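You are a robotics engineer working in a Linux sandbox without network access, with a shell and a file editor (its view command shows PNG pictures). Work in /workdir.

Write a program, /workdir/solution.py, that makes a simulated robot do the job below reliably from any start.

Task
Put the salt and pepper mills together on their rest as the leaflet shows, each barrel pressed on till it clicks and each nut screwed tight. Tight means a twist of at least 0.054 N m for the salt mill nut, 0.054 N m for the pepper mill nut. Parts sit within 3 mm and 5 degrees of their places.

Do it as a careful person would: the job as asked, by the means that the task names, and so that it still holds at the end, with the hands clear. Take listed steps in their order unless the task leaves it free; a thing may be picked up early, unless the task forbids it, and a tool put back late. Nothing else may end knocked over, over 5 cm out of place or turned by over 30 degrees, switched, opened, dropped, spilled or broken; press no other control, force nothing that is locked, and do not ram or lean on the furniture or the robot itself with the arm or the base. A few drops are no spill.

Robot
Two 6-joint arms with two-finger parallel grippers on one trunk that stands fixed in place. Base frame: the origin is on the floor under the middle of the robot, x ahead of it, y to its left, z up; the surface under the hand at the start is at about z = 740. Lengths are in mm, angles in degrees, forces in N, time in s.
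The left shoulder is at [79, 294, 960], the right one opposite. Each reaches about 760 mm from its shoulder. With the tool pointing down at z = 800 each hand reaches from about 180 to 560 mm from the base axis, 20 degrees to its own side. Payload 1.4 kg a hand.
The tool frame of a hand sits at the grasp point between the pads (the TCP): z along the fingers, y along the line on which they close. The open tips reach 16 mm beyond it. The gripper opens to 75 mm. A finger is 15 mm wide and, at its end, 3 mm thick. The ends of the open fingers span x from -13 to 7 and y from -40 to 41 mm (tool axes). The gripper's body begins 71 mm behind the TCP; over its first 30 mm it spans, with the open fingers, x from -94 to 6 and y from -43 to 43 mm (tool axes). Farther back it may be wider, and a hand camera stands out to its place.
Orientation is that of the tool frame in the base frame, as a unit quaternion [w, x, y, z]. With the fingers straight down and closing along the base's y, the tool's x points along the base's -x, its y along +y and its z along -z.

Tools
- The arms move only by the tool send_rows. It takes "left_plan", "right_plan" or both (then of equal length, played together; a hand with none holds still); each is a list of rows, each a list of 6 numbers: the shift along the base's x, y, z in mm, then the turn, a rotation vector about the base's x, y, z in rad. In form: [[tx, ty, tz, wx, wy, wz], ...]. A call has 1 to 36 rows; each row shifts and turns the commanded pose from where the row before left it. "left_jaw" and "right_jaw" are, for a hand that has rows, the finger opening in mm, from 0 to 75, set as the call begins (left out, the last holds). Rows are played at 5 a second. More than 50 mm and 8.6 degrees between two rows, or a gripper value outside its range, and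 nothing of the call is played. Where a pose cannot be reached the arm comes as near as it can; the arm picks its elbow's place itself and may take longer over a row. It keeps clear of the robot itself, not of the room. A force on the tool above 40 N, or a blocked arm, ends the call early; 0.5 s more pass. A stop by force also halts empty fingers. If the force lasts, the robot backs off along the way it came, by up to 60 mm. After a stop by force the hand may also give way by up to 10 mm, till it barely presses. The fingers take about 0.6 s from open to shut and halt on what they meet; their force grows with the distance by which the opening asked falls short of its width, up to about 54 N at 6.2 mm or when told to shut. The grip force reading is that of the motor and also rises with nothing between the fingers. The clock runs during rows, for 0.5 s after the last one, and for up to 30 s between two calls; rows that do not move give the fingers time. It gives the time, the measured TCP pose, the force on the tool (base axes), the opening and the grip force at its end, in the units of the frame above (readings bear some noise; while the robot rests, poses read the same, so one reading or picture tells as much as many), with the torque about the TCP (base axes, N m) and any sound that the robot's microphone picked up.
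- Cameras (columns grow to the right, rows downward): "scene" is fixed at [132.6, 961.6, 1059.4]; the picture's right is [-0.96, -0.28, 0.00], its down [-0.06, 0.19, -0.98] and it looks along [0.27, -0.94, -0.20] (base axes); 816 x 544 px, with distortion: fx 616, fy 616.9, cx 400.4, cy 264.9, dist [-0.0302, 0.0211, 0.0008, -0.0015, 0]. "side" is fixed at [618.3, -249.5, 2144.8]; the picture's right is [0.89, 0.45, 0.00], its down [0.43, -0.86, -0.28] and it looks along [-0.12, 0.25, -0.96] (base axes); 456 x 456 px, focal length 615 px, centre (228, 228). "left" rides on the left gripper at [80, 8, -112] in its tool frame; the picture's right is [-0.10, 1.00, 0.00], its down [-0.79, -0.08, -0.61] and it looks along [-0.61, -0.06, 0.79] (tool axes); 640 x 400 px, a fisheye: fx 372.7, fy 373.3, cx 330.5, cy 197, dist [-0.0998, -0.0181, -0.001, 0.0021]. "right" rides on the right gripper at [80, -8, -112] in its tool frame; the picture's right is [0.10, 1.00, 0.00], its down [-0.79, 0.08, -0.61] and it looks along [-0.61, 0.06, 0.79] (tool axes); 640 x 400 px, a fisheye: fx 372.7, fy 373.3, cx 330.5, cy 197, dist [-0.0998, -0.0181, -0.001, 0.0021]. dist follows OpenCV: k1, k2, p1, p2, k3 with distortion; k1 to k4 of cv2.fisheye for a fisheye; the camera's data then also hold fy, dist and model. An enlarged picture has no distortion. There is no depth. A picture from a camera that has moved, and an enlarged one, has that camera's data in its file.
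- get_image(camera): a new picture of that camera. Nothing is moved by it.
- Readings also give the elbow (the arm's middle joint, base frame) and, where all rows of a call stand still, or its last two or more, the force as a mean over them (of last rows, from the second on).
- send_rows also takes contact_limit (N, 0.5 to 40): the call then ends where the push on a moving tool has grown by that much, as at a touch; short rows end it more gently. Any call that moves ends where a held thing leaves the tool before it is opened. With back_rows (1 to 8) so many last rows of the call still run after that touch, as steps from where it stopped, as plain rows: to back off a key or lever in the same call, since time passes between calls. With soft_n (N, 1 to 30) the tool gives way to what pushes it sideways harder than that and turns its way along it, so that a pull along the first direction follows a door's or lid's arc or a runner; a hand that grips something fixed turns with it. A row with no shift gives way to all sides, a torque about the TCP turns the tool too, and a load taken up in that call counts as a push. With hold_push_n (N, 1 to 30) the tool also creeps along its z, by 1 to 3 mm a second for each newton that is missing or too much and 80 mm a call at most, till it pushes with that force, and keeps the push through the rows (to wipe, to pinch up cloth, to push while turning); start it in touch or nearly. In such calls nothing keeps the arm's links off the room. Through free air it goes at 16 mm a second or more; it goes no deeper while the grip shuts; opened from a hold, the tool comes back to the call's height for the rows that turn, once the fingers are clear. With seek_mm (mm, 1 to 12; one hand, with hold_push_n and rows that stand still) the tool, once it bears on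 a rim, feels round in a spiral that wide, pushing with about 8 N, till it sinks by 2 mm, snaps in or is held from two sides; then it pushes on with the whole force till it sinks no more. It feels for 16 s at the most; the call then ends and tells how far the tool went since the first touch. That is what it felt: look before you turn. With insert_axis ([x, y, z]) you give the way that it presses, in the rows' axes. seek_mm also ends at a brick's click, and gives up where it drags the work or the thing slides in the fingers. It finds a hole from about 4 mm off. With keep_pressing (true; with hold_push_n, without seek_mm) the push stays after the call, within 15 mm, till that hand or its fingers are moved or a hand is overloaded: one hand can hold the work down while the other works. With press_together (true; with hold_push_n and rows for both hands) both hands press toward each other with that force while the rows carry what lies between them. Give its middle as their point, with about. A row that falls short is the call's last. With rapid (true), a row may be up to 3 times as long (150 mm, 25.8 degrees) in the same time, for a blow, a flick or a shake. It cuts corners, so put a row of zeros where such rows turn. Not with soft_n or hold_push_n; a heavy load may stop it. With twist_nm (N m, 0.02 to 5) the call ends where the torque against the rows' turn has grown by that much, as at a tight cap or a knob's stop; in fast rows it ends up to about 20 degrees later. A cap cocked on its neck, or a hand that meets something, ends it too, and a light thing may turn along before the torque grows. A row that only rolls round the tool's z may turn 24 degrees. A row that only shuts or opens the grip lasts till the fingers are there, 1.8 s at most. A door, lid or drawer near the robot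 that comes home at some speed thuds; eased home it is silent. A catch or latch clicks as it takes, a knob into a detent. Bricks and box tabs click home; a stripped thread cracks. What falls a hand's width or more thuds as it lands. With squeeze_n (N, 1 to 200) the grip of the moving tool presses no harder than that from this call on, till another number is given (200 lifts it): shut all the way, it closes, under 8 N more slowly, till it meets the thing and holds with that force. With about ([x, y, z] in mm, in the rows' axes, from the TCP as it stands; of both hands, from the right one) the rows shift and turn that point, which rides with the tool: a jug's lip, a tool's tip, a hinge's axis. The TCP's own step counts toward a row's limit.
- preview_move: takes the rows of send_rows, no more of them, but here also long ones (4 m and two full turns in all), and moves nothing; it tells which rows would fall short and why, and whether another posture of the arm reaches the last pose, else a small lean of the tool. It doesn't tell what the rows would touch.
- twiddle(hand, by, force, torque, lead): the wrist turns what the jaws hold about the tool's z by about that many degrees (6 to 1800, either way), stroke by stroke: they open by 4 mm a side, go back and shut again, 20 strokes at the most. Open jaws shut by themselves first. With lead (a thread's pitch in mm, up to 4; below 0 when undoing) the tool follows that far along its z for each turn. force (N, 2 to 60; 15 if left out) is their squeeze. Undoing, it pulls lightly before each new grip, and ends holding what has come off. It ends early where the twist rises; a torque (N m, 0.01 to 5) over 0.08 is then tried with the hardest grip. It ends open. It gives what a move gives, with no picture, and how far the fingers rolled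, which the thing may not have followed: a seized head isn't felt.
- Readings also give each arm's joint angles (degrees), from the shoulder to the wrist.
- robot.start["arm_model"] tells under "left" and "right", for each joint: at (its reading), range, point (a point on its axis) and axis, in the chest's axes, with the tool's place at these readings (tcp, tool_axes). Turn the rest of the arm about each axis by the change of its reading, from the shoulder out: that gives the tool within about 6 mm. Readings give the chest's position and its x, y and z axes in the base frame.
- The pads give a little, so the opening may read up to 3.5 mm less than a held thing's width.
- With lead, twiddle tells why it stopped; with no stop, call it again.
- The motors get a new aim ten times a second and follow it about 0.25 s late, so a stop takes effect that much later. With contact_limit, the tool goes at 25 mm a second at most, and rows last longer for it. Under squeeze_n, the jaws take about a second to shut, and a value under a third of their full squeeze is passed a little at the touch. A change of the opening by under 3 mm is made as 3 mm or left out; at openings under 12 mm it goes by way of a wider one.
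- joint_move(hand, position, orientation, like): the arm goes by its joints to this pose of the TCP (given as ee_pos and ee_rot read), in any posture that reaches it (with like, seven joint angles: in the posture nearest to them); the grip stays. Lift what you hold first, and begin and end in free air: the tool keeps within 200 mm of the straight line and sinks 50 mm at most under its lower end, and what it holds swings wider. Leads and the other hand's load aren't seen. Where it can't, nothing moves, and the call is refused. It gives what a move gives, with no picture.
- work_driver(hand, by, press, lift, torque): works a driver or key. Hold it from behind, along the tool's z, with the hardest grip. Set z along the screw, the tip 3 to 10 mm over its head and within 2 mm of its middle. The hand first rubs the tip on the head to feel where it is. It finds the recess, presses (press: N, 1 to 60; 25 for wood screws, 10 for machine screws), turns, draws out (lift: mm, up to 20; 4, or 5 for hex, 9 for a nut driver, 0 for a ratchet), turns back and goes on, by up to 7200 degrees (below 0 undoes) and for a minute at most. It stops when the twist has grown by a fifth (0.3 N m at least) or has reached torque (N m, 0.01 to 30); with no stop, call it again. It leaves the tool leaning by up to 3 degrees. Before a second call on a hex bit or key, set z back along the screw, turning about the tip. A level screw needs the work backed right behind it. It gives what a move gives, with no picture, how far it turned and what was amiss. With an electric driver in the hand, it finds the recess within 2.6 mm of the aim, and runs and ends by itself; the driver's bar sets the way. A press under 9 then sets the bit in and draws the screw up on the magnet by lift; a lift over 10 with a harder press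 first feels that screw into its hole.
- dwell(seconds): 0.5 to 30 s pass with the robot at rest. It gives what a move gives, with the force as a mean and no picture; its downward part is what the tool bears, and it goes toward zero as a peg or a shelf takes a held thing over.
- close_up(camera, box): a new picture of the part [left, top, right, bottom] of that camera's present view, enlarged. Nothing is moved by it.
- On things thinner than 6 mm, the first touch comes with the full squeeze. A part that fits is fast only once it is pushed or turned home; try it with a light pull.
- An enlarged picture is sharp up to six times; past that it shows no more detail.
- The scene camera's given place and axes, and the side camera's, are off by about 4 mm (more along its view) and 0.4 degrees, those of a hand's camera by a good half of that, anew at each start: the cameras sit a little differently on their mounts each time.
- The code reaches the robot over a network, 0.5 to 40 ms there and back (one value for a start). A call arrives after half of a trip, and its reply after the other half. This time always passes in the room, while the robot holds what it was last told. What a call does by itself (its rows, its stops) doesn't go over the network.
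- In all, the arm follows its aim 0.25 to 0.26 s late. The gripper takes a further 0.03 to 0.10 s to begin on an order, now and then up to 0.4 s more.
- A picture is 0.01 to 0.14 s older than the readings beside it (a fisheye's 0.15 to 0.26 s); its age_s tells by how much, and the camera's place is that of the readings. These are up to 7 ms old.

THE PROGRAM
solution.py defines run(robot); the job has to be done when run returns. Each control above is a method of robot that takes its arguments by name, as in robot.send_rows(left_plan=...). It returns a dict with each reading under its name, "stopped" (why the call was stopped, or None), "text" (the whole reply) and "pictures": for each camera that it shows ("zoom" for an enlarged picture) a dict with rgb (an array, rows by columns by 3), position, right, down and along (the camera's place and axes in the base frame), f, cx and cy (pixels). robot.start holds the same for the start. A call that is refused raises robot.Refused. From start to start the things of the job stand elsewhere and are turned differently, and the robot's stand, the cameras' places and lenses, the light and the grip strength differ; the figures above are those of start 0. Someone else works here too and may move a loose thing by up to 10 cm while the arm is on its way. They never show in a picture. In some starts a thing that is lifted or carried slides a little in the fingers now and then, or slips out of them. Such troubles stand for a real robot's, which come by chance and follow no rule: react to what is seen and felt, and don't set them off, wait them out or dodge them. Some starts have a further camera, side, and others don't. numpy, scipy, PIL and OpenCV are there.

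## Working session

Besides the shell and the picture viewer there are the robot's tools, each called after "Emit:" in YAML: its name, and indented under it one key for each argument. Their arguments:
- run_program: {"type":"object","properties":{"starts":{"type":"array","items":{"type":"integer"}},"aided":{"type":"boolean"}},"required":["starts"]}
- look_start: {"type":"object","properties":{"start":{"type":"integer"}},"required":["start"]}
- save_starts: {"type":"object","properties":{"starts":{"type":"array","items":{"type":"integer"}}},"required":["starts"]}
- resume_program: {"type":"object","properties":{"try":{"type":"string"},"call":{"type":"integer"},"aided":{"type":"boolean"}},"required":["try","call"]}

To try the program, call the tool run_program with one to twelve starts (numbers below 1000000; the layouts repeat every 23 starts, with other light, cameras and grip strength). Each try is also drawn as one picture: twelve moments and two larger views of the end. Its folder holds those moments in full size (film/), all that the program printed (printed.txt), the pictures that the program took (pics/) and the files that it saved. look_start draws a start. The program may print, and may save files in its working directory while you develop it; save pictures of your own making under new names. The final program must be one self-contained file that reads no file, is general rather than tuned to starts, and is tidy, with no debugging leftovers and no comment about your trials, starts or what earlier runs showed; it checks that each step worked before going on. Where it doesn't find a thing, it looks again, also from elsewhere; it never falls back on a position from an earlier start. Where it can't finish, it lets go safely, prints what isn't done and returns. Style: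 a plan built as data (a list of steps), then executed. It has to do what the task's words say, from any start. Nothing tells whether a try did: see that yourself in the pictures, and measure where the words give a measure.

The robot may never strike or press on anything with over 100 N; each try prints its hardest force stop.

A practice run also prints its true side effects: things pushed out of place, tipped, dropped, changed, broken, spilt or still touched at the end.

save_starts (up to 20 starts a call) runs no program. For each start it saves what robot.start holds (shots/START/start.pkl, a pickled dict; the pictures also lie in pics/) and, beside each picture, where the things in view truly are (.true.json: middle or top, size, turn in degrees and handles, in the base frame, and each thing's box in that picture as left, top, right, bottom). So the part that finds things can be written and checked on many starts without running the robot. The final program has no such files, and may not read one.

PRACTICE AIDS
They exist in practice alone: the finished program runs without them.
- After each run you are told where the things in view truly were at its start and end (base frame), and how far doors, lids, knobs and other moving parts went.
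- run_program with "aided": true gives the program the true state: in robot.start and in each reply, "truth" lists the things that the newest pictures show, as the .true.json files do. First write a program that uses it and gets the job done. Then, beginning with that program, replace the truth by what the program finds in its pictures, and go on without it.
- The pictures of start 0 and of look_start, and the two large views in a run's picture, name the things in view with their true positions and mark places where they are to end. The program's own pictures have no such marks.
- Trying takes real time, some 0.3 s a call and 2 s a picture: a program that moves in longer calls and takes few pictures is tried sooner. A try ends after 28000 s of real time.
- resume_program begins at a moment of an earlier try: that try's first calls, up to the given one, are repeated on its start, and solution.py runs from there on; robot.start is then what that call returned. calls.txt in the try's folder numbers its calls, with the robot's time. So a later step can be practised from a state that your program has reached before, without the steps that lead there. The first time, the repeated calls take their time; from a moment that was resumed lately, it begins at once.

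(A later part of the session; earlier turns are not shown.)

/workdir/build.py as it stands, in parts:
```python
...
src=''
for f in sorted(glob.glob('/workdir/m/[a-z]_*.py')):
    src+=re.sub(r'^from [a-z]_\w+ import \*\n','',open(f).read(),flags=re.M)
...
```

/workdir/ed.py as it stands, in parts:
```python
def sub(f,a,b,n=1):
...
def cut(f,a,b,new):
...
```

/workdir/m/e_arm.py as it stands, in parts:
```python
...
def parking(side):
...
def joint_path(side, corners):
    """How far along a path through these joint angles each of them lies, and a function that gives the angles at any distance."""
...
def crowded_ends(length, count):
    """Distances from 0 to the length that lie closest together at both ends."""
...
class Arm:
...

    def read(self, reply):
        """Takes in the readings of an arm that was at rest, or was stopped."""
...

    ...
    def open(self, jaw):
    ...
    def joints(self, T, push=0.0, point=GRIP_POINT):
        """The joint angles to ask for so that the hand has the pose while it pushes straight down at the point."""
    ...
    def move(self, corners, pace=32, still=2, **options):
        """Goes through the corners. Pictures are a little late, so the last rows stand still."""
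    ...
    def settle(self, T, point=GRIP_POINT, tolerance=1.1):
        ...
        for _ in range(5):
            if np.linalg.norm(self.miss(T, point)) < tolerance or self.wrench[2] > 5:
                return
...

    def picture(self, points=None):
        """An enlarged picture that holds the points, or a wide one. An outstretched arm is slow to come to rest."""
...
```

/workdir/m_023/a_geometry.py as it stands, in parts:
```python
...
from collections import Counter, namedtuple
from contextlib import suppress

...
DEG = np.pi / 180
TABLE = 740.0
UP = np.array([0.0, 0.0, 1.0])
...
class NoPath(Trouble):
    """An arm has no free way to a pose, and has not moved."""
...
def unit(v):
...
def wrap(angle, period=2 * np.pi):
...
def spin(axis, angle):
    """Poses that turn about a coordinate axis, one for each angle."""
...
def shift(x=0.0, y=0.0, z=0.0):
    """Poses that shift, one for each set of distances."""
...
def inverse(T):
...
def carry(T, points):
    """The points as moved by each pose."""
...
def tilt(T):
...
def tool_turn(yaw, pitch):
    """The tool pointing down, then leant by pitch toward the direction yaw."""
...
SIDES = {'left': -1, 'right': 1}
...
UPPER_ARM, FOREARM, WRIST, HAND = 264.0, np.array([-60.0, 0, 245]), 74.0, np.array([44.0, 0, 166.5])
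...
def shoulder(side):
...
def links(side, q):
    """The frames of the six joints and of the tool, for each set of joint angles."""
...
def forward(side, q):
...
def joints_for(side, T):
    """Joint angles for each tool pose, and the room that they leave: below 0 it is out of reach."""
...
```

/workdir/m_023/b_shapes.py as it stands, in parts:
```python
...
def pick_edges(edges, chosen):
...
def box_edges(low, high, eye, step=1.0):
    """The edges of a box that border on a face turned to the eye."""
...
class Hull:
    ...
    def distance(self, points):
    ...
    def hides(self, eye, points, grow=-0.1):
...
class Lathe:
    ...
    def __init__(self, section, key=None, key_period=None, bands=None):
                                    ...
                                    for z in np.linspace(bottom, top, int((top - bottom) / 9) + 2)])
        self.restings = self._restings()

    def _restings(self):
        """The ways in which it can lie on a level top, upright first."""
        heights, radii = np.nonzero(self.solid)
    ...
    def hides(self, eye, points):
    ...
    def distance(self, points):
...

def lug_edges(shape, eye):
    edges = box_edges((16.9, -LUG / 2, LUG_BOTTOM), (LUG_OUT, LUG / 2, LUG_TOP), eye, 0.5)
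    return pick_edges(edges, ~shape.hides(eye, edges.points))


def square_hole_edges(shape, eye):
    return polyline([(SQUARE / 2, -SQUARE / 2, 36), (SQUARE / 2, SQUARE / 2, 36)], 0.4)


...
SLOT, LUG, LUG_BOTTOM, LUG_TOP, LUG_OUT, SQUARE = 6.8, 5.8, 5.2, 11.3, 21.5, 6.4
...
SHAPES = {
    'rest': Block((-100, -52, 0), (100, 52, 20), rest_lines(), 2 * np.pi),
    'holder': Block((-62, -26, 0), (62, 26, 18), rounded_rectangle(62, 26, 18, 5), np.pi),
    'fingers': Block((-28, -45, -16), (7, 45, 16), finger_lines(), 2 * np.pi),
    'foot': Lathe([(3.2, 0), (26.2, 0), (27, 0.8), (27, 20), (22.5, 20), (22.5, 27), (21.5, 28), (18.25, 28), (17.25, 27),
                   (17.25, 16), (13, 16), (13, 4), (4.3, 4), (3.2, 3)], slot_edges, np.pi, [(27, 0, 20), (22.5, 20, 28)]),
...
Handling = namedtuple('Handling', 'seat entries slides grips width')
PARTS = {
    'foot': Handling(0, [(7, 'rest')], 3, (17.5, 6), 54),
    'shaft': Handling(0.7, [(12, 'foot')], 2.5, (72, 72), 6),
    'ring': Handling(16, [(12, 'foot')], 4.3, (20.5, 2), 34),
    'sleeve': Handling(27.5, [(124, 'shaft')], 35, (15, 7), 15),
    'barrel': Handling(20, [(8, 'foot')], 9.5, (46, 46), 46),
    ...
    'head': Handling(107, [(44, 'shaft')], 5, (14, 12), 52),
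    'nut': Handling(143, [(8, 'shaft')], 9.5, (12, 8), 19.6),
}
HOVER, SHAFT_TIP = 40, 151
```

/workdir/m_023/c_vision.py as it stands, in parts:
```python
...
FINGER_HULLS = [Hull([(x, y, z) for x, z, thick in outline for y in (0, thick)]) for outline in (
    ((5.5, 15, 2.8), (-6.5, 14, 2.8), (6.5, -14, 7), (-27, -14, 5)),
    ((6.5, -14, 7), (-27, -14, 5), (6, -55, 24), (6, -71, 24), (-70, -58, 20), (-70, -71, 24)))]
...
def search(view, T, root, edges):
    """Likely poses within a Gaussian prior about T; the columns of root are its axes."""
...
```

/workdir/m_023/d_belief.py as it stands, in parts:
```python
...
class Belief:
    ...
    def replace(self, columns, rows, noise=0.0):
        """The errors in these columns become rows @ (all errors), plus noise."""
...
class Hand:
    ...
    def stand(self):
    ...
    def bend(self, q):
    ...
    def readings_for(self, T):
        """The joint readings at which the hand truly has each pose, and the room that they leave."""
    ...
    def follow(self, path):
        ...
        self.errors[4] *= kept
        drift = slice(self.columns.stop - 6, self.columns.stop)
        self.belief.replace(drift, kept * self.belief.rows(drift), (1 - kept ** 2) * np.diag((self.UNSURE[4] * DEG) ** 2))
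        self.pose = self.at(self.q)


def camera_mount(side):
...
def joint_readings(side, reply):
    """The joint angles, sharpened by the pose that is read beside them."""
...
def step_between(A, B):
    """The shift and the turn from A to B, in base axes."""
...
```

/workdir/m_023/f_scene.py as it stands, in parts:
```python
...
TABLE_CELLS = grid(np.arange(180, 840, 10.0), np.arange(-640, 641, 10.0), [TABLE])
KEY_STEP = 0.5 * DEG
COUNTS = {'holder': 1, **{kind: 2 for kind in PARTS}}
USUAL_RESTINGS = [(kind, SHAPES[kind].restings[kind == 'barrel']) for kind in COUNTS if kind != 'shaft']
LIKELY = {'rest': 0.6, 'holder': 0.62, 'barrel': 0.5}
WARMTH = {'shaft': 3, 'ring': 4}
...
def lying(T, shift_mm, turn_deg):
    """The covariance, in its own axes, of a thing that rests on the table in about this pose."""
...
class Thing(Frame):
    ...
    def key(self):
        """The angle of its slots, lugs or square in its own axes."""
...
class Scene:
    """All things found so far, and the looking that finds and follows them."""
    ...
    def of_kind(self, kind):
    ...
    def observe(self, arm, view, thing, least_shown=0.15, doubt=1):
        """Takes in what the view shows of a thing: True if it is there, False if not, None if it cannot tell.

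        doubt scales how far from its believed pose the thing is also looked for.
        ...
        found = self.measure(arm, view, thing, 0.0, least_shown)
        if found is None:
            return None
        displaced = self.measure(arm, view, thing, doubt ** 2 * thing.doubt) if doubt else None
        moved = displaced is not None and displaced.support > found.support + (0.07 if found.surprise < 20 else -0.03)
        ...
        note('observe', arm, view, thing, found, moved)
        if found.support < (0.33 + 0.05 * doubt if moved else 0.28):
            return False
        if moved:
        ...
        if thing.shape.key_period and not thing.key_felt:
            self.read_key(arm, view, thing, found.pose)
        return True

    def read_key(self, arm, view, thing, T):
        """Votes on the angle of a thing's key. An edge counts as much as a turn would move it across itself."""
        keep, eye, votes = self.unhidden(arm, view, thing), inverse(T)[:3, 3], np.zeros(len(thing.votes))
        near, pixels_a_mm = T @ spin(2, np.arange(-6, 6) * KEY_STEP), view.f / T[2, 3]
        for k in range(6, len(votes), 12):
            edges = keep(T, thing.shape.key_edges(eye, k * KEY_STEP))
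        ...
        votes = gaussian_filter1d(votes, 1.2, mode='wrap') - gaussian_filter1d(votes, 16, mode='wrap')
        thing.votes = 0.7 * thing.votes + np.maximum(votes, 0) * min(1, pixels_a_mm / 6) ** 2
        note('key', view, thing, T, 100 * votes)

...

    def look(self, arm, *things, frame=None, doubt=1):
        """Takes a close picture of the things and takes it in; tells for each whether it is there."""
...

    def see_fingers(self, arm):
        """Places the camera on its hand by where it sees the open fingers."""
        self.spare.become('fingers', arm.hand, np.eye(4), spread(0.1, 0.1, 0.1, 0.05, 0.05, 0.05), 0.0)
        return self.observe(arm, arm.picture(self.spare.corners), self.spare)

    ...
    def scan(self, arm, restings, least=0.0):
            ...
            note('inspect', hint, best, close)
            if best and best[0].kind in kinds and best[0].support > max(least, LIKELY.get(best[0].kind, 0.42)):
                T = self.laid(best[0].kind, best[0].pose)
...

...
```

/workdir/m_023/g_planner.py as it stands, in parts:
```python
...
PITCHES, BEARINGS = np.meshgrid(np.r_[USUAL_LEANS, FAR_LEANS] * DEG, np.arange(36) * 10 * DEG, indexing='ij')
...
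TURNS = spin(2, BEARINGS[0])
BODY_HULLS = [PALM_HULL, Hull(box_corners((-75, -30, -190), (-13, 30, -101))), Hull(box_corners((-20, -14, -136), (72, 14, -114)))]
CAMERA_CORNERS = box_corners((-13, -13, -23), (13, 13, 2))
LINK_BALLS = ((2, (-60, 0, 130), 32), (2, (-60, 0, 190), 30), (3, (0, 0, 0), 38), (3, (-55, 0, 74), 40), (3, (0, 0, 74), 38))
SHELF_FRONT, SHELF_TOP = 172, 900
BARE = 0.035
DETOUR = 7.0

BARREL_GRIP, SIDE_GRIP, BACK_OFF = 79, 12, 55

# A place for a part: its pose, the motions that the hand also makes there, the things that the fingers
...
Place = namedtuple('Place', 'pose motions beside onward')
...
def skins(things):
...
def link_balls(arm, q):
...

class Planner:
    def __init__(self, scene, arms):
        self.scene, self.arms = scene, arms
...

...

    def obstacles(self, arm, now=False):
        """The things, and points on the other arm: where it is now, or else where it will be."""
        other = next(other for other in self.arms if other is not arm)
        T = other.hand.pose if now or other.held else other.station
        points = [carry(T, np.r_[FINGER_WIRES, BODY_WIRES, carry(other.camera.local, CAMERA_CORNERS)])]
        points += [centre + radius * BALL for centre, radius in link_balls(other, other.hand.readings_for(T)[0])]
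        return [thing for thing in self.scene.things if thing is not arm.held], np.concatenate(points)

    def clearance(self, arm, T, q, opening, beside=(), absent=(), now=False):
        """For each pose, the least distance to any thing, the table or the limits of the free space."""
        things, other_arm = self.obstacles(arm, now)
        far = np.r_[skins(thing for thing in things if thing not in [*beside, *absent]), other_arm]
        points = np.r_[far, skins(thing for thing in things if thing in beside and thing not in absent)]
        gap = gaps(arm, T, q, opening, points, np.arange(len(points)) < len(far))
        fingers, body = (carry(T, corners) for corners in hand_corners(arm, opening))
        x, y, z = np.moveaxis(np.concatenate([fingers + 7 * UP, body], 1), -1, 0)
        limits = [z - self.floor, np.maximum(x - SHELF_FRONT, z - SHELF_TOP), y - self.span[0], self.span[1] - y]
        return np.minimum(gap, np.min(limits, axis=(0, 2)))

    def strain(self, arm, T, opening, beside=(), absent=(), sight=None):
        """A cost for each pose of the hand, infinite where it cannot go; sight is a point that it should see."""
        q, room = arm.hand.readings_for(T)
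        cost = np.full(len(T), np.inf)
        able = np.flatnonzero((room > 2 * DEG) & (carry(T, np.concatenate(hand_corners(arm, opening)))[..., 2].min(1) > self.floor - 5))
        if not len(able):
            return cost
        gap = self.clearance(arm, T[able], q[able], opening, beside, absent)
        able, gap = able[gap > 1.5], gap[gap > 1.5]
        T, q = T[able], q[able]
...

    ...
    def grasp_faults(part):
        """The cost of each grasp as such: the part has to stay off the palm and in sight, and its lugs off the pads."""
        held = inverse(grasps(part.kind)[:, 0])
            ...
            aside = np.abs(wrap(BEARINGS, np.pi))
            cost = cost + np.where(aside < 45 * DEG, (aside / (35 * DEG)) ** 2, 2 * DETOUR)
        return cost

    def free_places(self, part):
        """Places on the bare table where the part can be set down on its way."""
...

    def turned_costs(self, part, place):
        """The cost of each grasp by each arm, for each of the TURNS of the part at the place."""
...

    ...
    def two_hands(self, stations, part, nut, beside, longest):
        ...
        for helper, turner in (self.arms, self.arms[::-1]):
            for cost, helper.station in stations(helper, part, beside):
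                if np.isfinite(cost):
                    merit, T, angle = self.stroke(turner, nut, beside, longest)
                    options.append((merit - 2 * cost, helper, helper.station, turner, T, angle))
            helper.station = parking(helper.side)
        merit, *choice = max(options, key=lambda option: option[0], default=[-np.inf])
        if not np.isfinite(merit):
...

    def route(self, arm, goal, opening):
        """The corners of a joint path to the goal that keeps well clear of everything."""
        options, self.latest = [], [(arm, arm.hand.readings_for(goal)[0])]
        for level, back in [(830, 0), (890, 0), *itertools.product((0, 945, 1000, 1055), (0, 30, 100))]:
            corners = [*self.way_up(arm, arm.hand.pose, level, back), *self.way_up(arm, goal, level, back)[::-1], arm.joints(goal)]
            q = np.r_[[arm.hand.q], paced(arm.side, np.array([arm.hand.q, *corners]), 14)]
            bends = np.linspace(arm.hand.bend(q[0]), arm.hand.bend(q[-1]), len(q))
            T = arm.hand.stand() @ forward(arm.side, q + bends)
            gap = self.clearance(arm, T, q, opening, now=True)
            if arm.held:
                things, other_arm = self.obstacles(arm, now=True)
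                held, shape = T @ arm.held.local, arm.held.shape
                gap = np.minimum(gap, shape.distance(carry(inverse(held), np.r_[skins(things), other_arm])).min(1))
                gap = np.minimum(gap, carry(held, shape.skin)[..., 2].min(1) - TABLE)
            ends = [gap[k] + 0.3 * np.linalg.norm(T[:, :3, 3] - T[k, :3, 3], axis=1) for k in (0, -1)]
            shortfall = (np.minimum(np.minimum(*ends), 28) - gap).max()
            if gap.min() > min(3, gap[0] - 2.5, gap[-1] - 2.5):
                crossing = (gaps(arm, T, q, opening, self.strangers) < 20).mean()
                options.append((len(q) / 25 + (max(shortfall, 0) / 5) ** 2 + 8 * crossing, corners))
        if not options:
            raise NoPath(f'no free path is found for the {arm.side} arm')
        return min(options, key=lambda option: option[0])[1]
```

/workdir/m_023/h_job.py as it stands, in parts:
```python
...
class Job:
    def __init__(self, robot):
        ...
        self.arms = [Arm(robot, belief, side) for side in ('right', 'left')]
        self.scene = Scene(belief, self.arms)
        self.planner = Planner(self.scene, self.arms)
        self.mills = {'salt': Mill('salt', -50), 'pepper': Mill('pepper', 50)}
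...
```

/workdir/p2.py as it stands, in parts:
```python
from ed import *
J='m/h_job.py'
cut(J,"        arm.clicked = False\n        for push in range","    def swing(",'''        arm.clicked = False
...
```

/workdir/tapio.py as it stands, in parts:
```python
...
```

```bash
cd /workdir && python3 - <<'EOF'
# force z seen in free-air settle calls and in all single-row calls
import tapio, numpy as np,glob,re
for st in (2,6,12,21,22):
    try: L=tapio.load(f'023_start{st}',False)
    except Exception as e: print(st,e); continue
    F=[]
    for k,(n,kw,r) in enumerate(L):
        if n!='send_rows': continue
        side='left' if 'left_plan' in kw else 'right'
        if len(kw[side+'_plan'])==1 and r[side+'_opening']>12 and r[side+'_grip_force']<3: F.append((r[side+'_force'][2],k))
    F=np.array(F); print(st,len(F),np.percentile(F[:,0],[1,10,50,90,97,99]).round(1),F[F[:,0]>4][:12].tolist())
EOF
ls runs | grep 023
```

```text
2 [Errno 2] No such file or directory: '/workdir/runs/023_start2/tap.pkl'
6 12 [-1.  -0.5  0.4  0.8  1.5  1.7] []
12 203 [-1.5 -1.1  0.1  0.9  1.2  1.4] []
21 39 [-0.9 -0.4  0.3  4.5  9.3  9.6] [[4.2, 526.0], [5.6, 527.0], [8.6, 528.0], [9.8, 529.0], [9.4, 530.0]]
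22 50 [-1.5 -0.9  0.3  0.9  1.1  1.4] []
023_start1
023_start10
023_start11
023_start12
023_start14
023_start15
023_start16
023_start17
023_start20
023_start21
023_start22
023_start6
```

```bash
cd /workdir && sed -i 's/self.wrench\[2\] > 5:/self.wrench[2] > 4:/' m/e_arm.py && python3 - <<'EOF'
from ed import *
sub('m/h_job.py','''        self.scene = Scene(belief, self.arms)
''','''        self.arms[0].other, self.arms[1].other = self.arms[::-1]
        self.scene = Scene(belief, self.arms)
''')
EOF
cat > x7.py <<'EOF'
def run(robot):
    job=Job(robot); rng=np.random.default_rng(int(abs(robot.start['left_ee_pos'][0])*10)); out=[]
    for arm in job.arms: arm.move([arm.joints(shift(330,-330*SIDES[arm.side],1000)@tool_turn(0,0))])
    for arm in job.arms:
        n=0
        while n<330:
            T=shift(rng.uniform(120,420),rng.uniform(-120,520)*-SIDES[arm.side],rng.uniform(755,1080) if rng.random()<.6 else rng.uniform(755,860))@tool_turn(rng.uniform(-np.pi,np.pi),rng.uniform(-50,120)*DEG)
            q,room=joints_for(arm.side,T)
            if room<2*DEG: continue
            pts=carry(T,np.concatenate(hand_corners(arm,60)))
            if pts[:,2].min()<742: continue
            if q[2]<125*DEG and pts[:,0].min()>215: continue
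            n+=1
            al,at=joint_path(arm.side,np.array([arm.aim,q])); s=al[-1]*(1-np.linspace(1,0,37)[1:]**1.6); Q=at(s)
            poses=[arm.sent,*forward(arm.side,Q)]
            rows=[step_between(a,b).round(6).tolist() for a,b in itertools.pairwise(poses)]
            try: text=robot.preview_move(**{f'{arm.side}_plan':rows})['text']
            except robot.Refused as e: text='REFUSED '+str(e)
            out.append((arm.side,Q,text))
    pickle.dump(out,open('prev.pkl','wb'))
EOF
python3 build.py x7.py 9000
```

```text
2562 lines
```

Emit:
run_program:
  starts: [0,1]

```text
start 0: the program ran to its end; ended at 16 s after 662 calls; force stops 0; side effects: none; picture: runs/025_start0/film.png
truly, at the start (base frame, mm): mill rest middle [354.0, 15.0, 750.0], turned -165.0 degrees; salt mill foot middle [583.0, -258.0, 754.0], turned -120.0 degrees; salt mill shaft middle [590.0, -157.0, 828.0], turned -90.0 degrees; salt burr ring middle [470.0, 184.0, 751.0], turned 86.0 degrees; spacer sleeve middle [567.0, -7.0, 751.0], turned 97.0 degrees; guide collar middle [751.0, -186.0, 749.0], turned 84.0 degrees; salt mill head middle [519.0, 86.0, 758.0], turned 162.0 degrees; pepper mill foot middle [566.0, 411.0, 754.0], turned -169.0 degrees; pepper mill shaft middle [589.0, -93.0, 828.0], turned -65.0 degrees; pepper burr ring middle [722.0, -90.0, 751.0], turned 174.0 degrees; spacer sleeve middle [620.0, 149.0, 751.0], turned -43.0 degrees; guide collar middle [600.0, 79.0, 749.0], turned -129.0 degrees; pepper mill head middle [248.0, 246.0, 758.0], turned 40.0 degrees; salt mill barrel middle [510.0, 293.0, 766.0], turned -31.0 degrees; salt mill nut middle [377.0, -98.0, 749.0], turned -57.0 degrees; pepper mill barrel middle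 [457.0, -206.0, 766.0], turned -91.0 degrees
truly, at the end (base frame, mm): mill rest middle [354.0, 15.0, 750.0], turned -165.0 degrees; salt mill foot middle [583.0, -258.0, 754.0], turned -120.0 degrees; salt mill shaft middle [590.0, -157.0, 828.0], turned -90.0 degrees; salt burr ring middle [470.0, 184.0, 751.0], turned 86.0 degrees; spacer sleeve middle [567.0, -7.0, 751.0], turned 97.0 degrees; guide collar middle [751.0, -186.0, 749.0], turned 84.0 degrees; salt mill head middle [519.0, 86.0, 758.0], turned 162.0 degrees; pepper mill foot middle [566.0, 411.0, 754.0], turned -169.0 degrees; pepper mill shaft middle [589.0, -93.0, 828.0], turned -65.0 degrees; pepper burr ring middle [722.0, -90.0, 751.0], turned 174.0 degrees; spacer sleeve middle [620.0, 149.0, 751.0], turned -43.0 degrees; guide collar middle [600.0, 79.0, 749.0], turned -129.0 degrees; pepper mill head middle [248.0, 246.0, 758.0], turned 40.0 degrees; salt mill barrel middle [510.0, 293.0, 766.0], turned -31.0 degrees; salt mill nut middle [377.0, -98.0, 749.0], turned -57.0 degrees; pepper mill barrel middle [457.0, -206.0, 766.0], turned -91.0 degrees

start 1: the program ran to its end; ended at 9 s after 662 calls; force stops 0; side effects: none; picture: runs/025_start1/film.png
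truly, at the start (base frame, mm): mill rest middle [537.0, 13.0, 750.0], turned -90.0 degrees; salt mill foot middle [354.0, -88.0, 754.0], turned 96.0 degrees; salt mill shaft middle [694.0, -93.0, 828.0], turned -82.0 degrees; salt burr ring middle [495.0, 266.0, 751.0], turned 22.0 degrees; spacer sleeve middle [399.0, 72.0, 751.0], turned -153.0 degrees; guide collar middle [434.0, -140.0, 749.0], turned 168.0 degrees; salt mill head middle [569.0, 255.0, 758.0], turned 171.0 degrees; pepper mill foot middle [358.0, 263.0, 754.0], turned -64.0 degrees; pepper mill shaft middle [685.0, -30.0, 828.0], turned -57.0 degrees; pepper burr ring middle [300.0, 14.0, 751.0], turned 72.0 degrees; spacer sleeve middle [451.0, 105.0, 751.0], turned -169.0 degrees; guide collar middle [422.0, 429.0, 749.0], turned 180.0 degrees; pepper mill head middle [452.0, 184.0, 758.0], turned 2.0 degrees; salt mill barrel middle [671.0, 353.0, 766.0], turned 42.0 degrees; salt mill nut middle [752.0, -172.0, 749.0], turned -174.0 degrees; pepper mill barrel middle [617.0, -223.0, 766.0], turned 110.0 degrees
truly, at the end (base frame, mm): mill rest middle [537.0, 13.0, 750.0], turned -90.0 degrees; salt mill foot middle [354.0, -88.0, 754.0], turned 96.0 degrees; salt mill shaft middle [694.0, -93.0, 828.0], turned -82.0 degrees; salt burr ring middle [495.0, 266.0, 751.0], turned 22.0 degrees; spacer sleeve middle [399.0, 72.0, 751.0], turned -153.0 degrees; guide collar middle [434.0, -140.0, 749.0], turned 168.0 degrees; salt mill head middle [569.0, 255.0, 758.0], turned 171.0 degrees; pepper mill foot middle [358.0, 263.0, 754.0], turned -64.0 degrees; pepper mill shaft middle [685.0, -30.0, 828.0], turned -57.0 degrees; pepper burr ring middle [300.0, 14.0, 751.0], turned 72.0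 degrees; spacer sleeve middle [451.0, 105.0, 751.0], turned -169.0 degrees; guide collar middle [422.0, 429.0, 749.0], turned 180.0 degrees; pepper mill head middle [452.0, 184.0, 758.0], turned 2.0 degrees; salt mill barrel middle [671.0, 353.0, 766.0], turned 42.0 degrees; salt mill nut middle [752.0, -172.0, 749.0], turned -174.0 degrees; pepper mill barrel middle [617.0, -223.0, 766.0], turned 110.0 degrees
```

```bash
cd /workdir && cat > /tmp/pv.py <<'EOF'
import sys; sys.path[:0]=['/workdir/m']
from g_planner import *
import pickle,collections
np.set_printoptions(precision=0,suppress=True,linewidth=200)
D=pickle.load(open('/workdir/runs/025_start0/prev.pkl','rb'))+pickle.load(open('/workdir/runs/025_start1/prev.pkl','rb'))
print(collections.Counter(re.sub(r'[\d.]+','#',t)[:110] for _,_,t in D).most_common(8))
print([t for _,_,t in D if 'body' in t][0][:900])
good=[];bad=[]
for side,Q,t in D:
    if t.startswith('REF'): continue
    m=re.search(r'row (\d+)[^(]*\(?([^;]*)',t)
    if 'every row' in t: good+=[(side,q) for q in Q[10:]]
    elif m:
        k=int(m[1])-1; good+=[(side,q) for q in Q[10:k]]; bad.append((side,Q[k],Q[max(k-1,0)],t[:120]))
pickle.dump((good,bad),open('/tmp/gb.pkl','wb')); print(len(good),len(bad))
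EOF
python3 /tmp/pv.py
```

```text
[('every row is in reach', 922), ("right hand would fall short: row #, #, #, #, #, #, # (row #: the arm would meet the robot's body; short by # m", 28), ("right hand would fall short: row #, #, #, #, # (row #: the arm would meet the robot's body; short by # mm and ", 19), ("right hand would fall short: row #, #, #, #, #, #, #, #, #, # (row #: the arm would meet the robot's body; sho", 19), ("right hand would fall short: row #, #, #, # (row #: the arm would meet the robot's body; short by # mm and # d", 19), ("left hand would fall short: row #, #, #, #, #, #, #, #, # (row #: the arm would meet the robot's body; short b", 18), ("left hand would fall short: row # (row #: the arm would meet the robot's body; short by # mm and # degrees; no", 18), ("left hand would fall short: row #, #, #, #, #, #, #, #, #, #, # (row #: the arm would meet the robot's body; s", 17)]
right hand would fall short: row 24, 25, 26, 27, 28, 29, 30, 31, 32, 33, 34 (row 24: the arm would meet the robot's body; short by 4.0 mm and 0.0 degrees; no clear posture reaches the last pose from here)
29766 398
```

```bash
cd /workdir && cat > /tmp/pv2.py <<'EOF'
import sys; sys.path[:0]=['/workdir/m']
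from g_planner import *
import pickle,collections
np.set_printoptions(precision=0,suppress=True,linewidth=200)
good,bad=pickle.load(open('/tmp/gb.pkl','rb'))
print(collections.Counter(re.search(r'\(row \d+: ([^;]*)',b[3]+' (row 1: cut')[1][:25] for b in bad))
def feats(side,Q):
    T=forward(side,Q); finger=np.concatenate([hull.corners for hull in FINGER_HULLS]) + [0, 37.5, 0]
    pts=np.concatenate([finger+0,finger*[1,-1,1]]+[h.corners for h in BODY_HULLS]+[carry(camera_mount(side),CAMERA_CORNERS)])
    X=carry(T,pts); shelf=np.maximum(X[...,0]-SHELF_FRONT,X[...,2]-SHELF_TOP).min(1)
    return T,X,shelf
G={s:np.array([q for t,q in good if t==s]) for s in SIDES}; B={s:np.array([b[1] for b in bad if b[0]==s]) for s in SIDES}
import matplotlib; 
EOF
python3 /tmp/pv2.py 2>&1 | tail -2; cat >> /tmp/pv2.py <<'EOF'
EOF
sed -i '$d' /tmp/pv2.py; cat >> /tmp/pv2.py <<'EOF'
if __name__=='__main__':
  for s in SIDES:
    T,X,sh=feats(s,B[s]); print(s,'bad shelf gap pct',np.percentile(sh,[5,25,50,60,70,80,90,100]))
    Tg,Xg,shg=feats(s,G[s]); print('good shelf gap pct',np.percentile(shg,[0,.5,1,2,5]), 'q3 max',np.percentile(G[s][:,2]/DEG,[95,99,100]))
    for k in np.argsort(-sh)[:200:5]:
        if sh[k]>-5: print(round(sh[k]),'q',B[s][k]/DEG,'tcp',T[k,:3,3],'cam',(T[k]@camera_mount(s))[:3,3],'j4',links(s,B[s][k])[3][:3,3],'w',links(s,B[s][k])[4][:3,3])
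EOF
python3 /tmp/pv2.py
```

```text
    ^^^^^^^^^^^^^^^^^
ModuleNotFoundError: No module named 'matplotlib'
Counter({'the arm would meet the ro': 352, 'the arm would meet the r ': 9, 'the arm would meet t (row': 8, 'the arm would meet the  (': 7, 'the arm would meet  (row ': 6, 'the arm would m (row 1: c': 6, 'the arm wou (row 1: cut': 3, 'the arm would me (row 1: ': 3, 'cut': 1, 'the arm  (row 1: cut': 1, ' (row 1: cut': 1, 'the arm woul (row 1: cut': 1})
left bad shelf gap pct [-42. -26. -17. -15. -14. -11.  -9.  63.]
good shelf gap pct [-132.  -62.  -45.  -30.  -14.] q3 max [150. 161. 172.]
63 q [  5. -43. 146.  37. 112.  14.] tcp [272. 335. 953.] cam [143. 292. 978.] j4 [ 151.  292. 1158.] w [ 199.  288. 1101.]
36 q [ -9. -36. 150.  29.  97.   5.] tcp [275. 350. 908.] cam [148. 317. 951.] j4 [ 172.  318. 1127.] w [ 216.  324. 1067.]
-5 q [ 20. -29. 142.  67.  90.  41.] tcp [152. 236. 910.] cam [  75.  214. 1023.] j4 [ 193.  252. 1151.] w [ 193.  252. 1077.]
right bad shelf gap pct [-48. -25. -16. -15. -13. -11.  -6.  82.]
good shelf gap pct [-130.  -67.  -50.  -33.  -14.] q3 max [150. 162. 172.]
82 q [ 53. -57. 142.  45. 100.   3.] tcp [ 195. -162.  998.] cam [ 101. -262. 1008.] j4 [  82. -270. 1185.] w [ 116. -225. 1137.]
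37 q [ 74. -16. 131.  84. 100. -17.] tcp [ 122. -238.  955.] cam [ 123. -270. 1089.] j4 [ 112. -113. 1164.] w [ 106. -137. 1094.]
1 q [-28.  -4. 146.  34.  90.  -3.] tcp [ 209. -382.  822.] cam [ 128. -352.  930.] j4 [ 235. -394. 1065.] w [ 239. -396.  991.]
-2 q [  55.   26.  121.   35.   85. -103.] tcp [266. -52. 779.] cam [353. -78. 884.] j4 [ 244.  -37. 1023.] w [242. -39. 949.]
```

```bash
cd /workdir && cat > /tmp/pv3.py <<'EOF'
exec(open('/tmp/pv2.py').read().split("if __name__")[0])
import tapio
def more(s,Q):
    T,X,sh=feats(s,Q); F=links(s,Q)
    balls=np.array([np.maximum(c[:,0]-SHELF_FRONT,c[:,2]-SHELF_TOP)-r for c,r in [(carry(F[k],np.array([c],float))[:,0],r) for k,c,r in LINK_BALLS]]).min(0)
    U=carry(inverse(F[1]),X) if False else np.einsum('nij,nkj->nki',inverse(F[1])[:,:3,:3],X)+inverse(F[1])[:,None,:3,3]
    upper=np.linalg.norm(U-np.clip(U,0,[0,0,UPPER_ARM]),axis=-1).min(1)
    V=X-shoulder(s); base=np.linalg.norm(V-np.clip(V,[0,0,-60],0),axis=-1).min(1)
    return sh,balls,upper,base
for s in SIDES:
    b=more(s,B[s]); g=more(s,G[s])
    for k in np.flatnonzero(b[0]>-8): print(s,'bad',np.array([x[k] for x in b]))
    ok=g[0]>0
    print('good: balls',np.percentile(g[1][ok],[0,.1,1,5]),'upper',np.percentile(g[2][ok],[0,.1,1,5]),'base',np.percentile(g[3][ok],[0,.1,1,5]))
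for run in ('023_start16','023_start10','023_start11','023_start17','023_start20','023_start22','023_start12','023_start14','023_start15','023_start21','023_start6'):
    for k,(n,kw,r) in enumerate(tapio.load(run,False)):
        if "robot's body" in r.get('text',''):
            s='left' if 'left_plan' in kw else 'right'; q=joint_readings(s,r); print(run,k,s,q/DEG,np.array(more(s,q[None]))[:,0],re.search(r'\(row.*',r['text'])[0][:90])
EOF
PYTHONPATH=/workdir python3 /tmp/pv3.py
```

```text
Traceback (most recent call last):
  File "/tmp/pv3.py", line 1, in <module>
    exec(open('/tmp/pv2.py').read().split("if __name__")[0])
    ~~~~^^^^^^^^^^^^^^^^^^^^^^^^^^^^^^^^^^^^^^^^^^^^^^^^^^^^
  File "<string>", line 2, in <module>
  File "/workdir/m/g_planner.py", line 1, in <module>
    from f_scene import *
  File "/workdir/m/f_scene.py", line 1, in <module>
    from e_arm import *
  File "/workdir/m/e_arm.py", line 1, in <module>
    from d_belief import *
  File "/workdir/m/d_belief.py", line 1, in <module>
    from c_vision import *
  File "/workdir/m/c_vision.py", line 1, in <module>
    from b_shapes import *
  File "/workdir/m/b_shapes.py", line 1, in <module>
    from a_geometry import *
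  File "/workdir/m/a_geometry.py", line 12, in <module>
    import cv2
ModuleNotFoundError: No module named 'cv2'
```

```bash
cd /workdir && sed -i 's/^import tapio/sys.path.insert(0,"\/workdir"); import tapio/' /tmp/pv3.py && python3 /tmp/pv3.py
```

```text
Counter({'the arm would meet the ro': 352, 'the arm would meet the r ': 9, 'the arm would meet t (row': 8, 'the arm would meet the  (': 7, 'the arm would meet  (row ': 6, 'the arm would m (row 1: c': 6, 'the arm wou (row 1: cut': 3, 'the arm would me (row 1: ': 3, 'cut': 1, 'the arm  (row 1: cut': 1, ' (row 1: cut': 1, 'the arm woul (row 1: cut': 1})
left bad [ -2.  70. 108. 113.]
left bad [ 47. 154.  37.  55.]
left bad [ 13. 142.  40.  50.]
left bad [ -7. 126.  40.  57.]
left bad [ -6.  55. 243. 358.]
left bad [ 36. 129.  48.  65.]
left bad [ -6.  24. 247. 371.]
left bad [ 47. 194.  31.  56.]
left bad [ 30. 182.  42.  55.]
left bad [ -5. 136.  42.  62.]
left bad [ 63. 163.  37.  57.]
left bad [ -4.  71. 238. 300.]
left bad [ 46. 167.  52.  67.]
left bad [ 50. 179.  36.  49.]
left bad [ -5. 137.  45.  65.]
good: balls [-19.  -2.  27.  57.] upper [11. 37. 59. 86.] base [ 13.  54.  77. 111.]
right bad [ 56. 143.  36.  53.]
right bad [ 36. 108.  43.  62.]
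right bad [ 1. 53. 44. 58.]
right bad [ -6.  32. 235. 267.]
right bad [-4. 81. 40. 59.]
right bad [ -6.  17. 203. 228.]
right bad [ 37. 136.  40.  54.]
right bad [  1. 141.  28.  68.]
right bad [ -6.  23. 131. 130.]
right bad [ 38. 145.  41.  51.]
right bad [ -7.  71. 250. 349.]
right bad [ -6.  55. 238. 274.]
right bad [ -2.  32. 239. 325.]
right bad [ -2.  34. 243. 283.]
right bad [ 82. 199.  36.  48.]
right bad [ -5.  65. 244. 291.]
right bad [  1.  33. 252. 329.]
right bad [ 26. 169.  34.  52.]
right bad [ -8. -12. 183. 221.]
right bad [ -7.  28. 235. 273.]
right bad [ -0. 138.  47.  64.]
right bad [ 46. 175.  49.  64.]
right bad [ 53. 136.  39.  58.]
right bad [ 8. 69. 38. 57.]
right bad [ -2.  32. 229. 253.]
good: balls [-24.   1.  25.  56.] upper [29. 35. 56. 91.] base [ 44.  59.  80. 117.]
023_start21 555 left [ 58.  20. 149. -40. 127.  27.] [ -8.  -5. 208. 225.] (row 10: the arm would meet the robot's body; short by 4.0 mm and 0.0 degrees)
023_start21 559 left [ 58.  20. 150. -40. 128.  27.] [ -9.  -7. 206. 223.] (row 2: the arm would meet the robot's body; short by 11.0 mm and 0.0 degrees)
023_start21 574 left [ 58.  20. 150. -40. 129.  27.] [-10.  -8. 205. 221.] (row 14: the arm would meet the robot's body; short by 4.0 mm and 0.0 degrees)
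023_start21 591 left [ 58.  23. 151. -44. 127.  26.] [-13.  -9. 205. 219.] (row 6: the arm would meet the robot's body; short by 4.0 mm and 0.0 degrees)
023_start21 593 left [ 58.  23. 151. -44. 127.  26.] [-14. -10. 205. 219.] (row 1: the arm would meet the robot's body; short by 4.0 mm and 0.0 degrees)
```

```bash
cd /workdir && python3 - <<'EOF'
from ed import *
# ---- shapes
f='m/b_shapes.py'
cut(f,'def lug_edges','def square_hole_edges','''def lug_edges(shape, eye):
    """The edges of a lug, but for those that cannot be told from the ring's outline."""
    edges = box_edges((16.9, -LUG / 2, LUG_BOTTOM), (LUG_OUT, LUG / 2, LUG_TOP), eye, 0.5)
    off_axis = np.abs(np.cross(unit((edges.points - eye) * [1, 1, 0]), edges.points)[:, 2])
    return pick_edges(edges, ~shape.hides(eye, edges.points) & (np.abs(off_axis - shape.radius) > 1.4))


''')
sub(f,'''        self.restings = self._restings()
''','''        self.restings = self._restings()
        if cdist(self.section, [0, self.height] + self.section * [1, -1]).min(1).max() < 0.1:
            self.restings.pop()
''')
sub(f,"'nut': Handling(143, [(8, 'shaft')]","'nut': Handling(143, [(8, 'head')]")
# ---- belief
f='m/d_belief.py'
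sub(f,'''        drift = slice(self.columns.stop - 6, self.columns.stop)
        self.belief.replace(drift, kept * self.belief.rows(drift), (1 - kept ** 2) * np.diag((self.UNSURE[4] * DEG) ** 2))
        self.pose = self.at(self.q)
''','''        self.drift(kept, 1 - kept ** 2)
        self.pose = self.at(self.q)

    def drift(self, kept, added):
        """Keeps a part of the drift's error, and adds so many times its usual variance."""
        columns = slice(self.columns.stop - 6, self.columns.stop)
        self.belief.replace(columns, kept * self.belief.rows(columns), added * np.diag((self.UNSURE[4] * DEG) ** 2))
''')
# ---- scene
f='m/f_scene.py'
sub(f,"KEY_STEP = 0.5 * DEG\n","KEY_STEP = 0.5 * DEG\nBARE = 0.035\nHIDDEN, GONE, THERE, MOVED = range(4)\n")
sub(f,'''"""Takes in what the view shows of a thing: True if it is there, False if not, None if it cannot tell.
''','''"""Takes in what the view shows of a thing, and tells whether it is HIDDEN, GONE, THERE or MOVED a little.
''')
sub(f,'''        if found is None:
            return None
        displaced''','''        if found is None:
            return HIDDEN
        displaced''')
sub(f,'''if moved else 0.28):
            return False''','''if moved else 0.28):
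            return GONE''')
sub(f,'''            self.read_key(arm, view, thing, found.pose)
        return True''','''            self.read_key(arm, view, thing, found.pose)
        return MOVED if moved else THERE''')
sub(f,'''        """Votes on the angle of a thing's key. An edge counts as much as a turn would move it across itself."""''',
'''        """Votes on the angle of a thing's key.

        An edge counts as much as a turn would move it across itself, and a view as much as it has one clear answer.
        """''')
sub(f,'''        thing.votes = 0.7 * thing.votes + np.maximum(votes, 0) * min(1, pixels_a_mm / 6) ** 2
''','''        rival = np.roll(votes, -votes.argmax())[16:-16].max() / max(votes.max(), 1e-6)
        clear = np.clip(2 * (1 - rival), 0.1, 1)
        thing.votes = (1 - 0.3 * clear) * thing.votes + clear * np.maximum(votes, 0) * min(1, pixels_a_mm / 6) ** 2
''')
cut(f,'    def look(self','    def see_fingers','''    def look(self, arms, *things, frame=None, doubt=1):
        """Takes a close picture of the things with each arm, and tells for each thing whether it is HIDDEN, GONE or THERE.

        Where one picture moves a thing, the pictures before it are taken in once more.
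        """
        frame = np.concatenate([thing.corners for thing in things]) if frame is None else frame
        views, answers = [(arm, arm.picture(frame)) for arm in arms], []
        for (arm, view), rest in itertools.product(views, set(self.of_kind('rest')) - set(things)):
            self.observe(arm, view, rest, doubt=min(doubt, 1))
        for thing in things:
            seen = []
            for k, (arm, view) in enumerate(views):
                seen.append(self.observe(arm, view, thing, doubt=doubt))
                for earlier in views[:k] if seen[-1] == MOVED else []:
                    self.observe(*earlier, thing, doubt=0)
            answers.append(min(max(seen), THERE))
        return answers

''')
sub(f,'''        return self.observe(arm, arm.picture(self.spare.corners), self.spare)''','''        self.observe(arm, arm.picture(self.spare.corners), self.spare)''')
sub(f,'''            if best and best[0].kind in kinds and best[0].support > max(least, LIKELY.get(best[0].kind, 0.42)):''',
'''            on_print = not self.sorting and self.busy[cdist(TABLE_CELLS, [centre]).argmin()] > BARE
            if best and best[0].kind in kinds and best[0].support > max(least, 0.65 * on_print, LIKELY.get(best[0].kind, 0.42)):''')
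# ---- planner
f='m/g_planner.py'
sub(f,"BARE = 0.035\n","")
sub(f,'''LINK_BALLS = ((2, (-60, 0, 130), 32), (2, (-60, 0, 190), 30), (3, (0, 0, 0), 38), (3, (-55, 0, 74), 40), (3, (0, 0, 74), 38))
SHELF_FRONT, SHELF_TOP = 172, 900
''','''LINK_BALLS = ((2, (0, 0, 0), 45), (2, (-60, 0, 60), 34), (2, (-60, 0, 130), 32), (2, (-60, 0, 190), 30),
              (3, (0, 0, 0), 38), (3, (-55, 0, 74), 40), (3, (0, 0, 74), 38))
SHELF_FRONT, SHELF_TOP, UPPER_ARM_RADIUS = 174, 900, 54
''')
sub(f,'''class Planner:
''','''def own_gaps(arm, q, corners):
    """For each set of joint angles, the least distance from the hand's corners to the trunk's shelf and to the upper arm."""
    frames = links(arm.side, q)
    x, _, z = np.moveaxis(carry(frames[-1], corners), -1, 0)
    from_shoulder = carry(inverse(frames[1]) @ frames[-1], corners)
    to_arm = np.linalg.norm(from_shoulder - np.clip(from_shoulder, 0, UPPER_ARM * UP), axis=-1) - UPPER_ARM_RADIUS
    return np.minimum(np.maximum(x - SHELF_FRONT, z - SHELF_TOP), to_arm).min(1)


class Planner:
''')
cut(f,'    def obstacles(self','    def strain(self','''    def obstacles(self, arm, now=False):
        """The things, and points on the other arm: where it is now, or else where it will be."""
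        other, points = arm.other, []
        for T in [other.hand.pose] if now else other.stations:
            points += [carry(T, np.r_[FINGER_WIRES, BODY_WIRES, carry(other.camera.local, CAMERA_CORNERS)])]
            points += [centre + radius * BALL for centre, radius in link_balls(other, other.hand.readings_for(T)[0])]
        return [thing for thing in self.scene.things if thing is not arm.held], np.concatenate(points)

    def clearance(self, arm, T, q, opening, beside=(), absent=(), now=False):
        """For each pose, the least distance to any thing, the table, the robot or the limits of the free space."""
        things, other_arm = self.obstacles(arm, now)
        far = np.r_[skins(thing for thing in things if thing not in [*beside, *absent]), other_arm]
        points = np.r_[far, skins(thing for thing in things if thing in beside and thing not in absent)]
        gap = gaps(arm, T, q, opening, points, np.arange(len(points)) < len(far))
        fingers, body = hand_corners(arm, opening)
        _, y, z = np.moveaxis(np.concatenate([carry(T, fingers) + 7 * UP, carry(T, body)], 1), -1, 0)
        limits = np.min([z - self.floor, y - self.span[0], self.span[1] - y], axis=(0, 2))
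        return np.min([gap, limits, own_gaps(arm, q, np.r_[fingers, body])], axis=0)

    def room(self, arm, T, opening, absent=()):
        return self.clearance(arm, T[None], arm.hand.readings_for(T[None])[0], opening, absent=absent, now=True)[0]

    def roomiest(self, arm, T, part, width):
        """The opening that keeps the fingers farthest both from a part of this width and from all else."""
        openings = np.minimum(width + np.array([14, 22, 30]), 75)
        return min(openings, key=lambda opening: np.exp((width - opening) / 8) + np.exp(-self.room(arm, T, opening, [part]) / 4))

''')
sub(f,'''its lugs off the pads."""''','''its lugs or corners off the pads."""''')
sub(f,'''2 * DETOUR)
        return cost
''','''2 * DETOUR)
        return cost + (part.kind == 'shaft') * (wrap(BEARINGS, np.pi / 2) / (17 * DEG)) ** 2
''')
cut(f,'    def free_places(self','    def turned_costs','''    def free_places(self, part, poses=None):
        """Places on the bare table where the part can be set down on its way: in these poses, or else upright or lying."""
        others = skins(thing for thing in self.scene.things if thing is not part)
        taken, shape, places = cKDTree(np.r_[others, TABLE_CELLS[self.scene.busy > BARE]][:, :2]), part.shape, []
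        if poses is None:
            lying_down = part.kind in ('shaft', 'barrel') or tilt(part.pose) > 25 * DEG
            poses = [spin(2, bearing * DEG) @ T for T in shape.restings if lying_down and abs(T[2, 2]) < 0.1 for bearing in BEARINGS_LYING]
            poses += shape.restings[:part.kind != 'shaft']
        for T in poses:
            spine = carry(T, np.linspace(0, shape.height, 5)[:, None] * UP)
            room = taken.query((TABLE_CELLS[:, None] + spine)[..., :2])[0].min(1) - shape.radius
            for wish in WISHED_STOPS if room.max() > 16 else []:
                merit = np.where(room > 16, 1.5 * np.minimum(room, 55) - np.linalg.norm(TABLE_CELLS[:, :2] - wish, axis=1), -np.inf)
                places.append(Place(shift(*TABLE_CELLS[merit.argmax()]) @ T, [shift(z=HOVER)], [], np.zeros(len(TURNS))))
        return places

''')
sub(f,'''DETOUR = 7.0

BARREL''','''DETOUR = 7.0
WISHED_STOPS = ((330, 0), (450, 0), (560, 0), (330, 200), (330, -200), (470, 230), (470, -230))
BEARINGS_LYING = (-90, -45, 0, 45, 90)
BARREL''')
sub(f,'''            for cost, helper.station in stations(helper, part, beside):
                if np.isfinite(cost):
                    merit, T, angle = self.stroke(turner, nut, beside, longest)
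                    options.append((merit - 2 * cost, helper, helper.station, turner, T, angle))
            helper.station = parking(helper.side)
''','''            for cost, station in stations(helper, part, beside):
                if np.isfinite(cost):
                    with helper.stationed([station]):
                        merit, T, angle = self.stroke(turner, nut, beside, longest)
                    options.append((merit - 2 * cost, helper, station, turner, T, angle))
''')
cut(f,'    def route(self',None,'''    def route(self, arm, goal, opening):
        """Joint angles along a path to the goal that keeps well clear of everything, and the pace that is safe at each."""
        options, self.latest = [], [(arm, arm.hand.readings_for(goal)[0])]
        things, other_arm = self.obstacles(arm, now=True)
        for level, back in [(830, 0), (890, 0), *itertools.product((0, 945, 1000, 1055), (0, 30, 100))]:
            corners = [*self.way_up(arm, arm.hand.pose, level, back), *self.way_up(arm, goal, level, back)[::-1], arm.joints(goal)]
            along, angles_at = joint_path(arm.side, np.array([arm.hand.q, *corners]))
            marks = crowded_ends(along[-1], int(along[-1] / 9) + 12)
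            q = angles_at(marks)
            first, last = arm.hand.bend(q[0]), arm.hand.bend(q[-1])
            T = arm.hand.stand() @ forward(arm.side, q + first + np.outer(marks / marks[-1], last - first))
            gap = self.clearance(arm, T, q, opening, now=True)
            if arm.held:
                held, shape = T @ arm.held.local, arm.held.shape
                gap = np.minimum(gap, shape.distance(carry(inverse(held), np.r_[skins(things), other_arm])).min(1))
                gap = np.minimum(gap, carry(held, shape.skin)[..., 2].min(1) - TABLE)
            if gap.min() > min(3, gap[0] - 2.5, gap[-1] - 2.5):
                straying = 3 + 0.03 * np.minimum(np.minimum(marks, marks[::-1]), 150)
                risk = sum(60 * zone.max() for zone in np.array_split(np.exp(-gap / straying), 5))
                crossing = (gaps(arm, T, q, opening, self.strangers) < 20).mean()
                options.append((along[-1] / 350 + risk + 8 * crossing, q[1:], np.clip(0.7 * gap, 5, 32)))
        if not options:
            raise NoPath(f'no free path is found for the {arm.side} arm')
        return min(options, key=lambda option: option[0])[1:]
''')
f='m/e_arm.py'
sub(f,'''    def read(self, reply):''','''    @contextmanager
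    def stationed(self, poses):
        self.stations = poses
        try:
            yield
        finally:
            self.stations = [parking(self.side)]

    def read(self, reply):''')
sub('m/a_geometry.py','from contextlib import suppress','from contextlib import contextmanager, suppress')
EOF
cd m && python3 -c "
from g_planner import *
for k in PARTS: print(k,[round(tilt(T)/DEG) for T in SHAPES[k].restings])"
```

```text
foot [0, 90, 123, 180]
shaft [0, 93, 180]
ring [0, 90, 180]
sleeve [0, 90]
barrel [0, 91, 180]
collar [0, 90, 180]
head [0, 89, 97, 110, 177]
nut [0, 63, 90, 133, 180]
```

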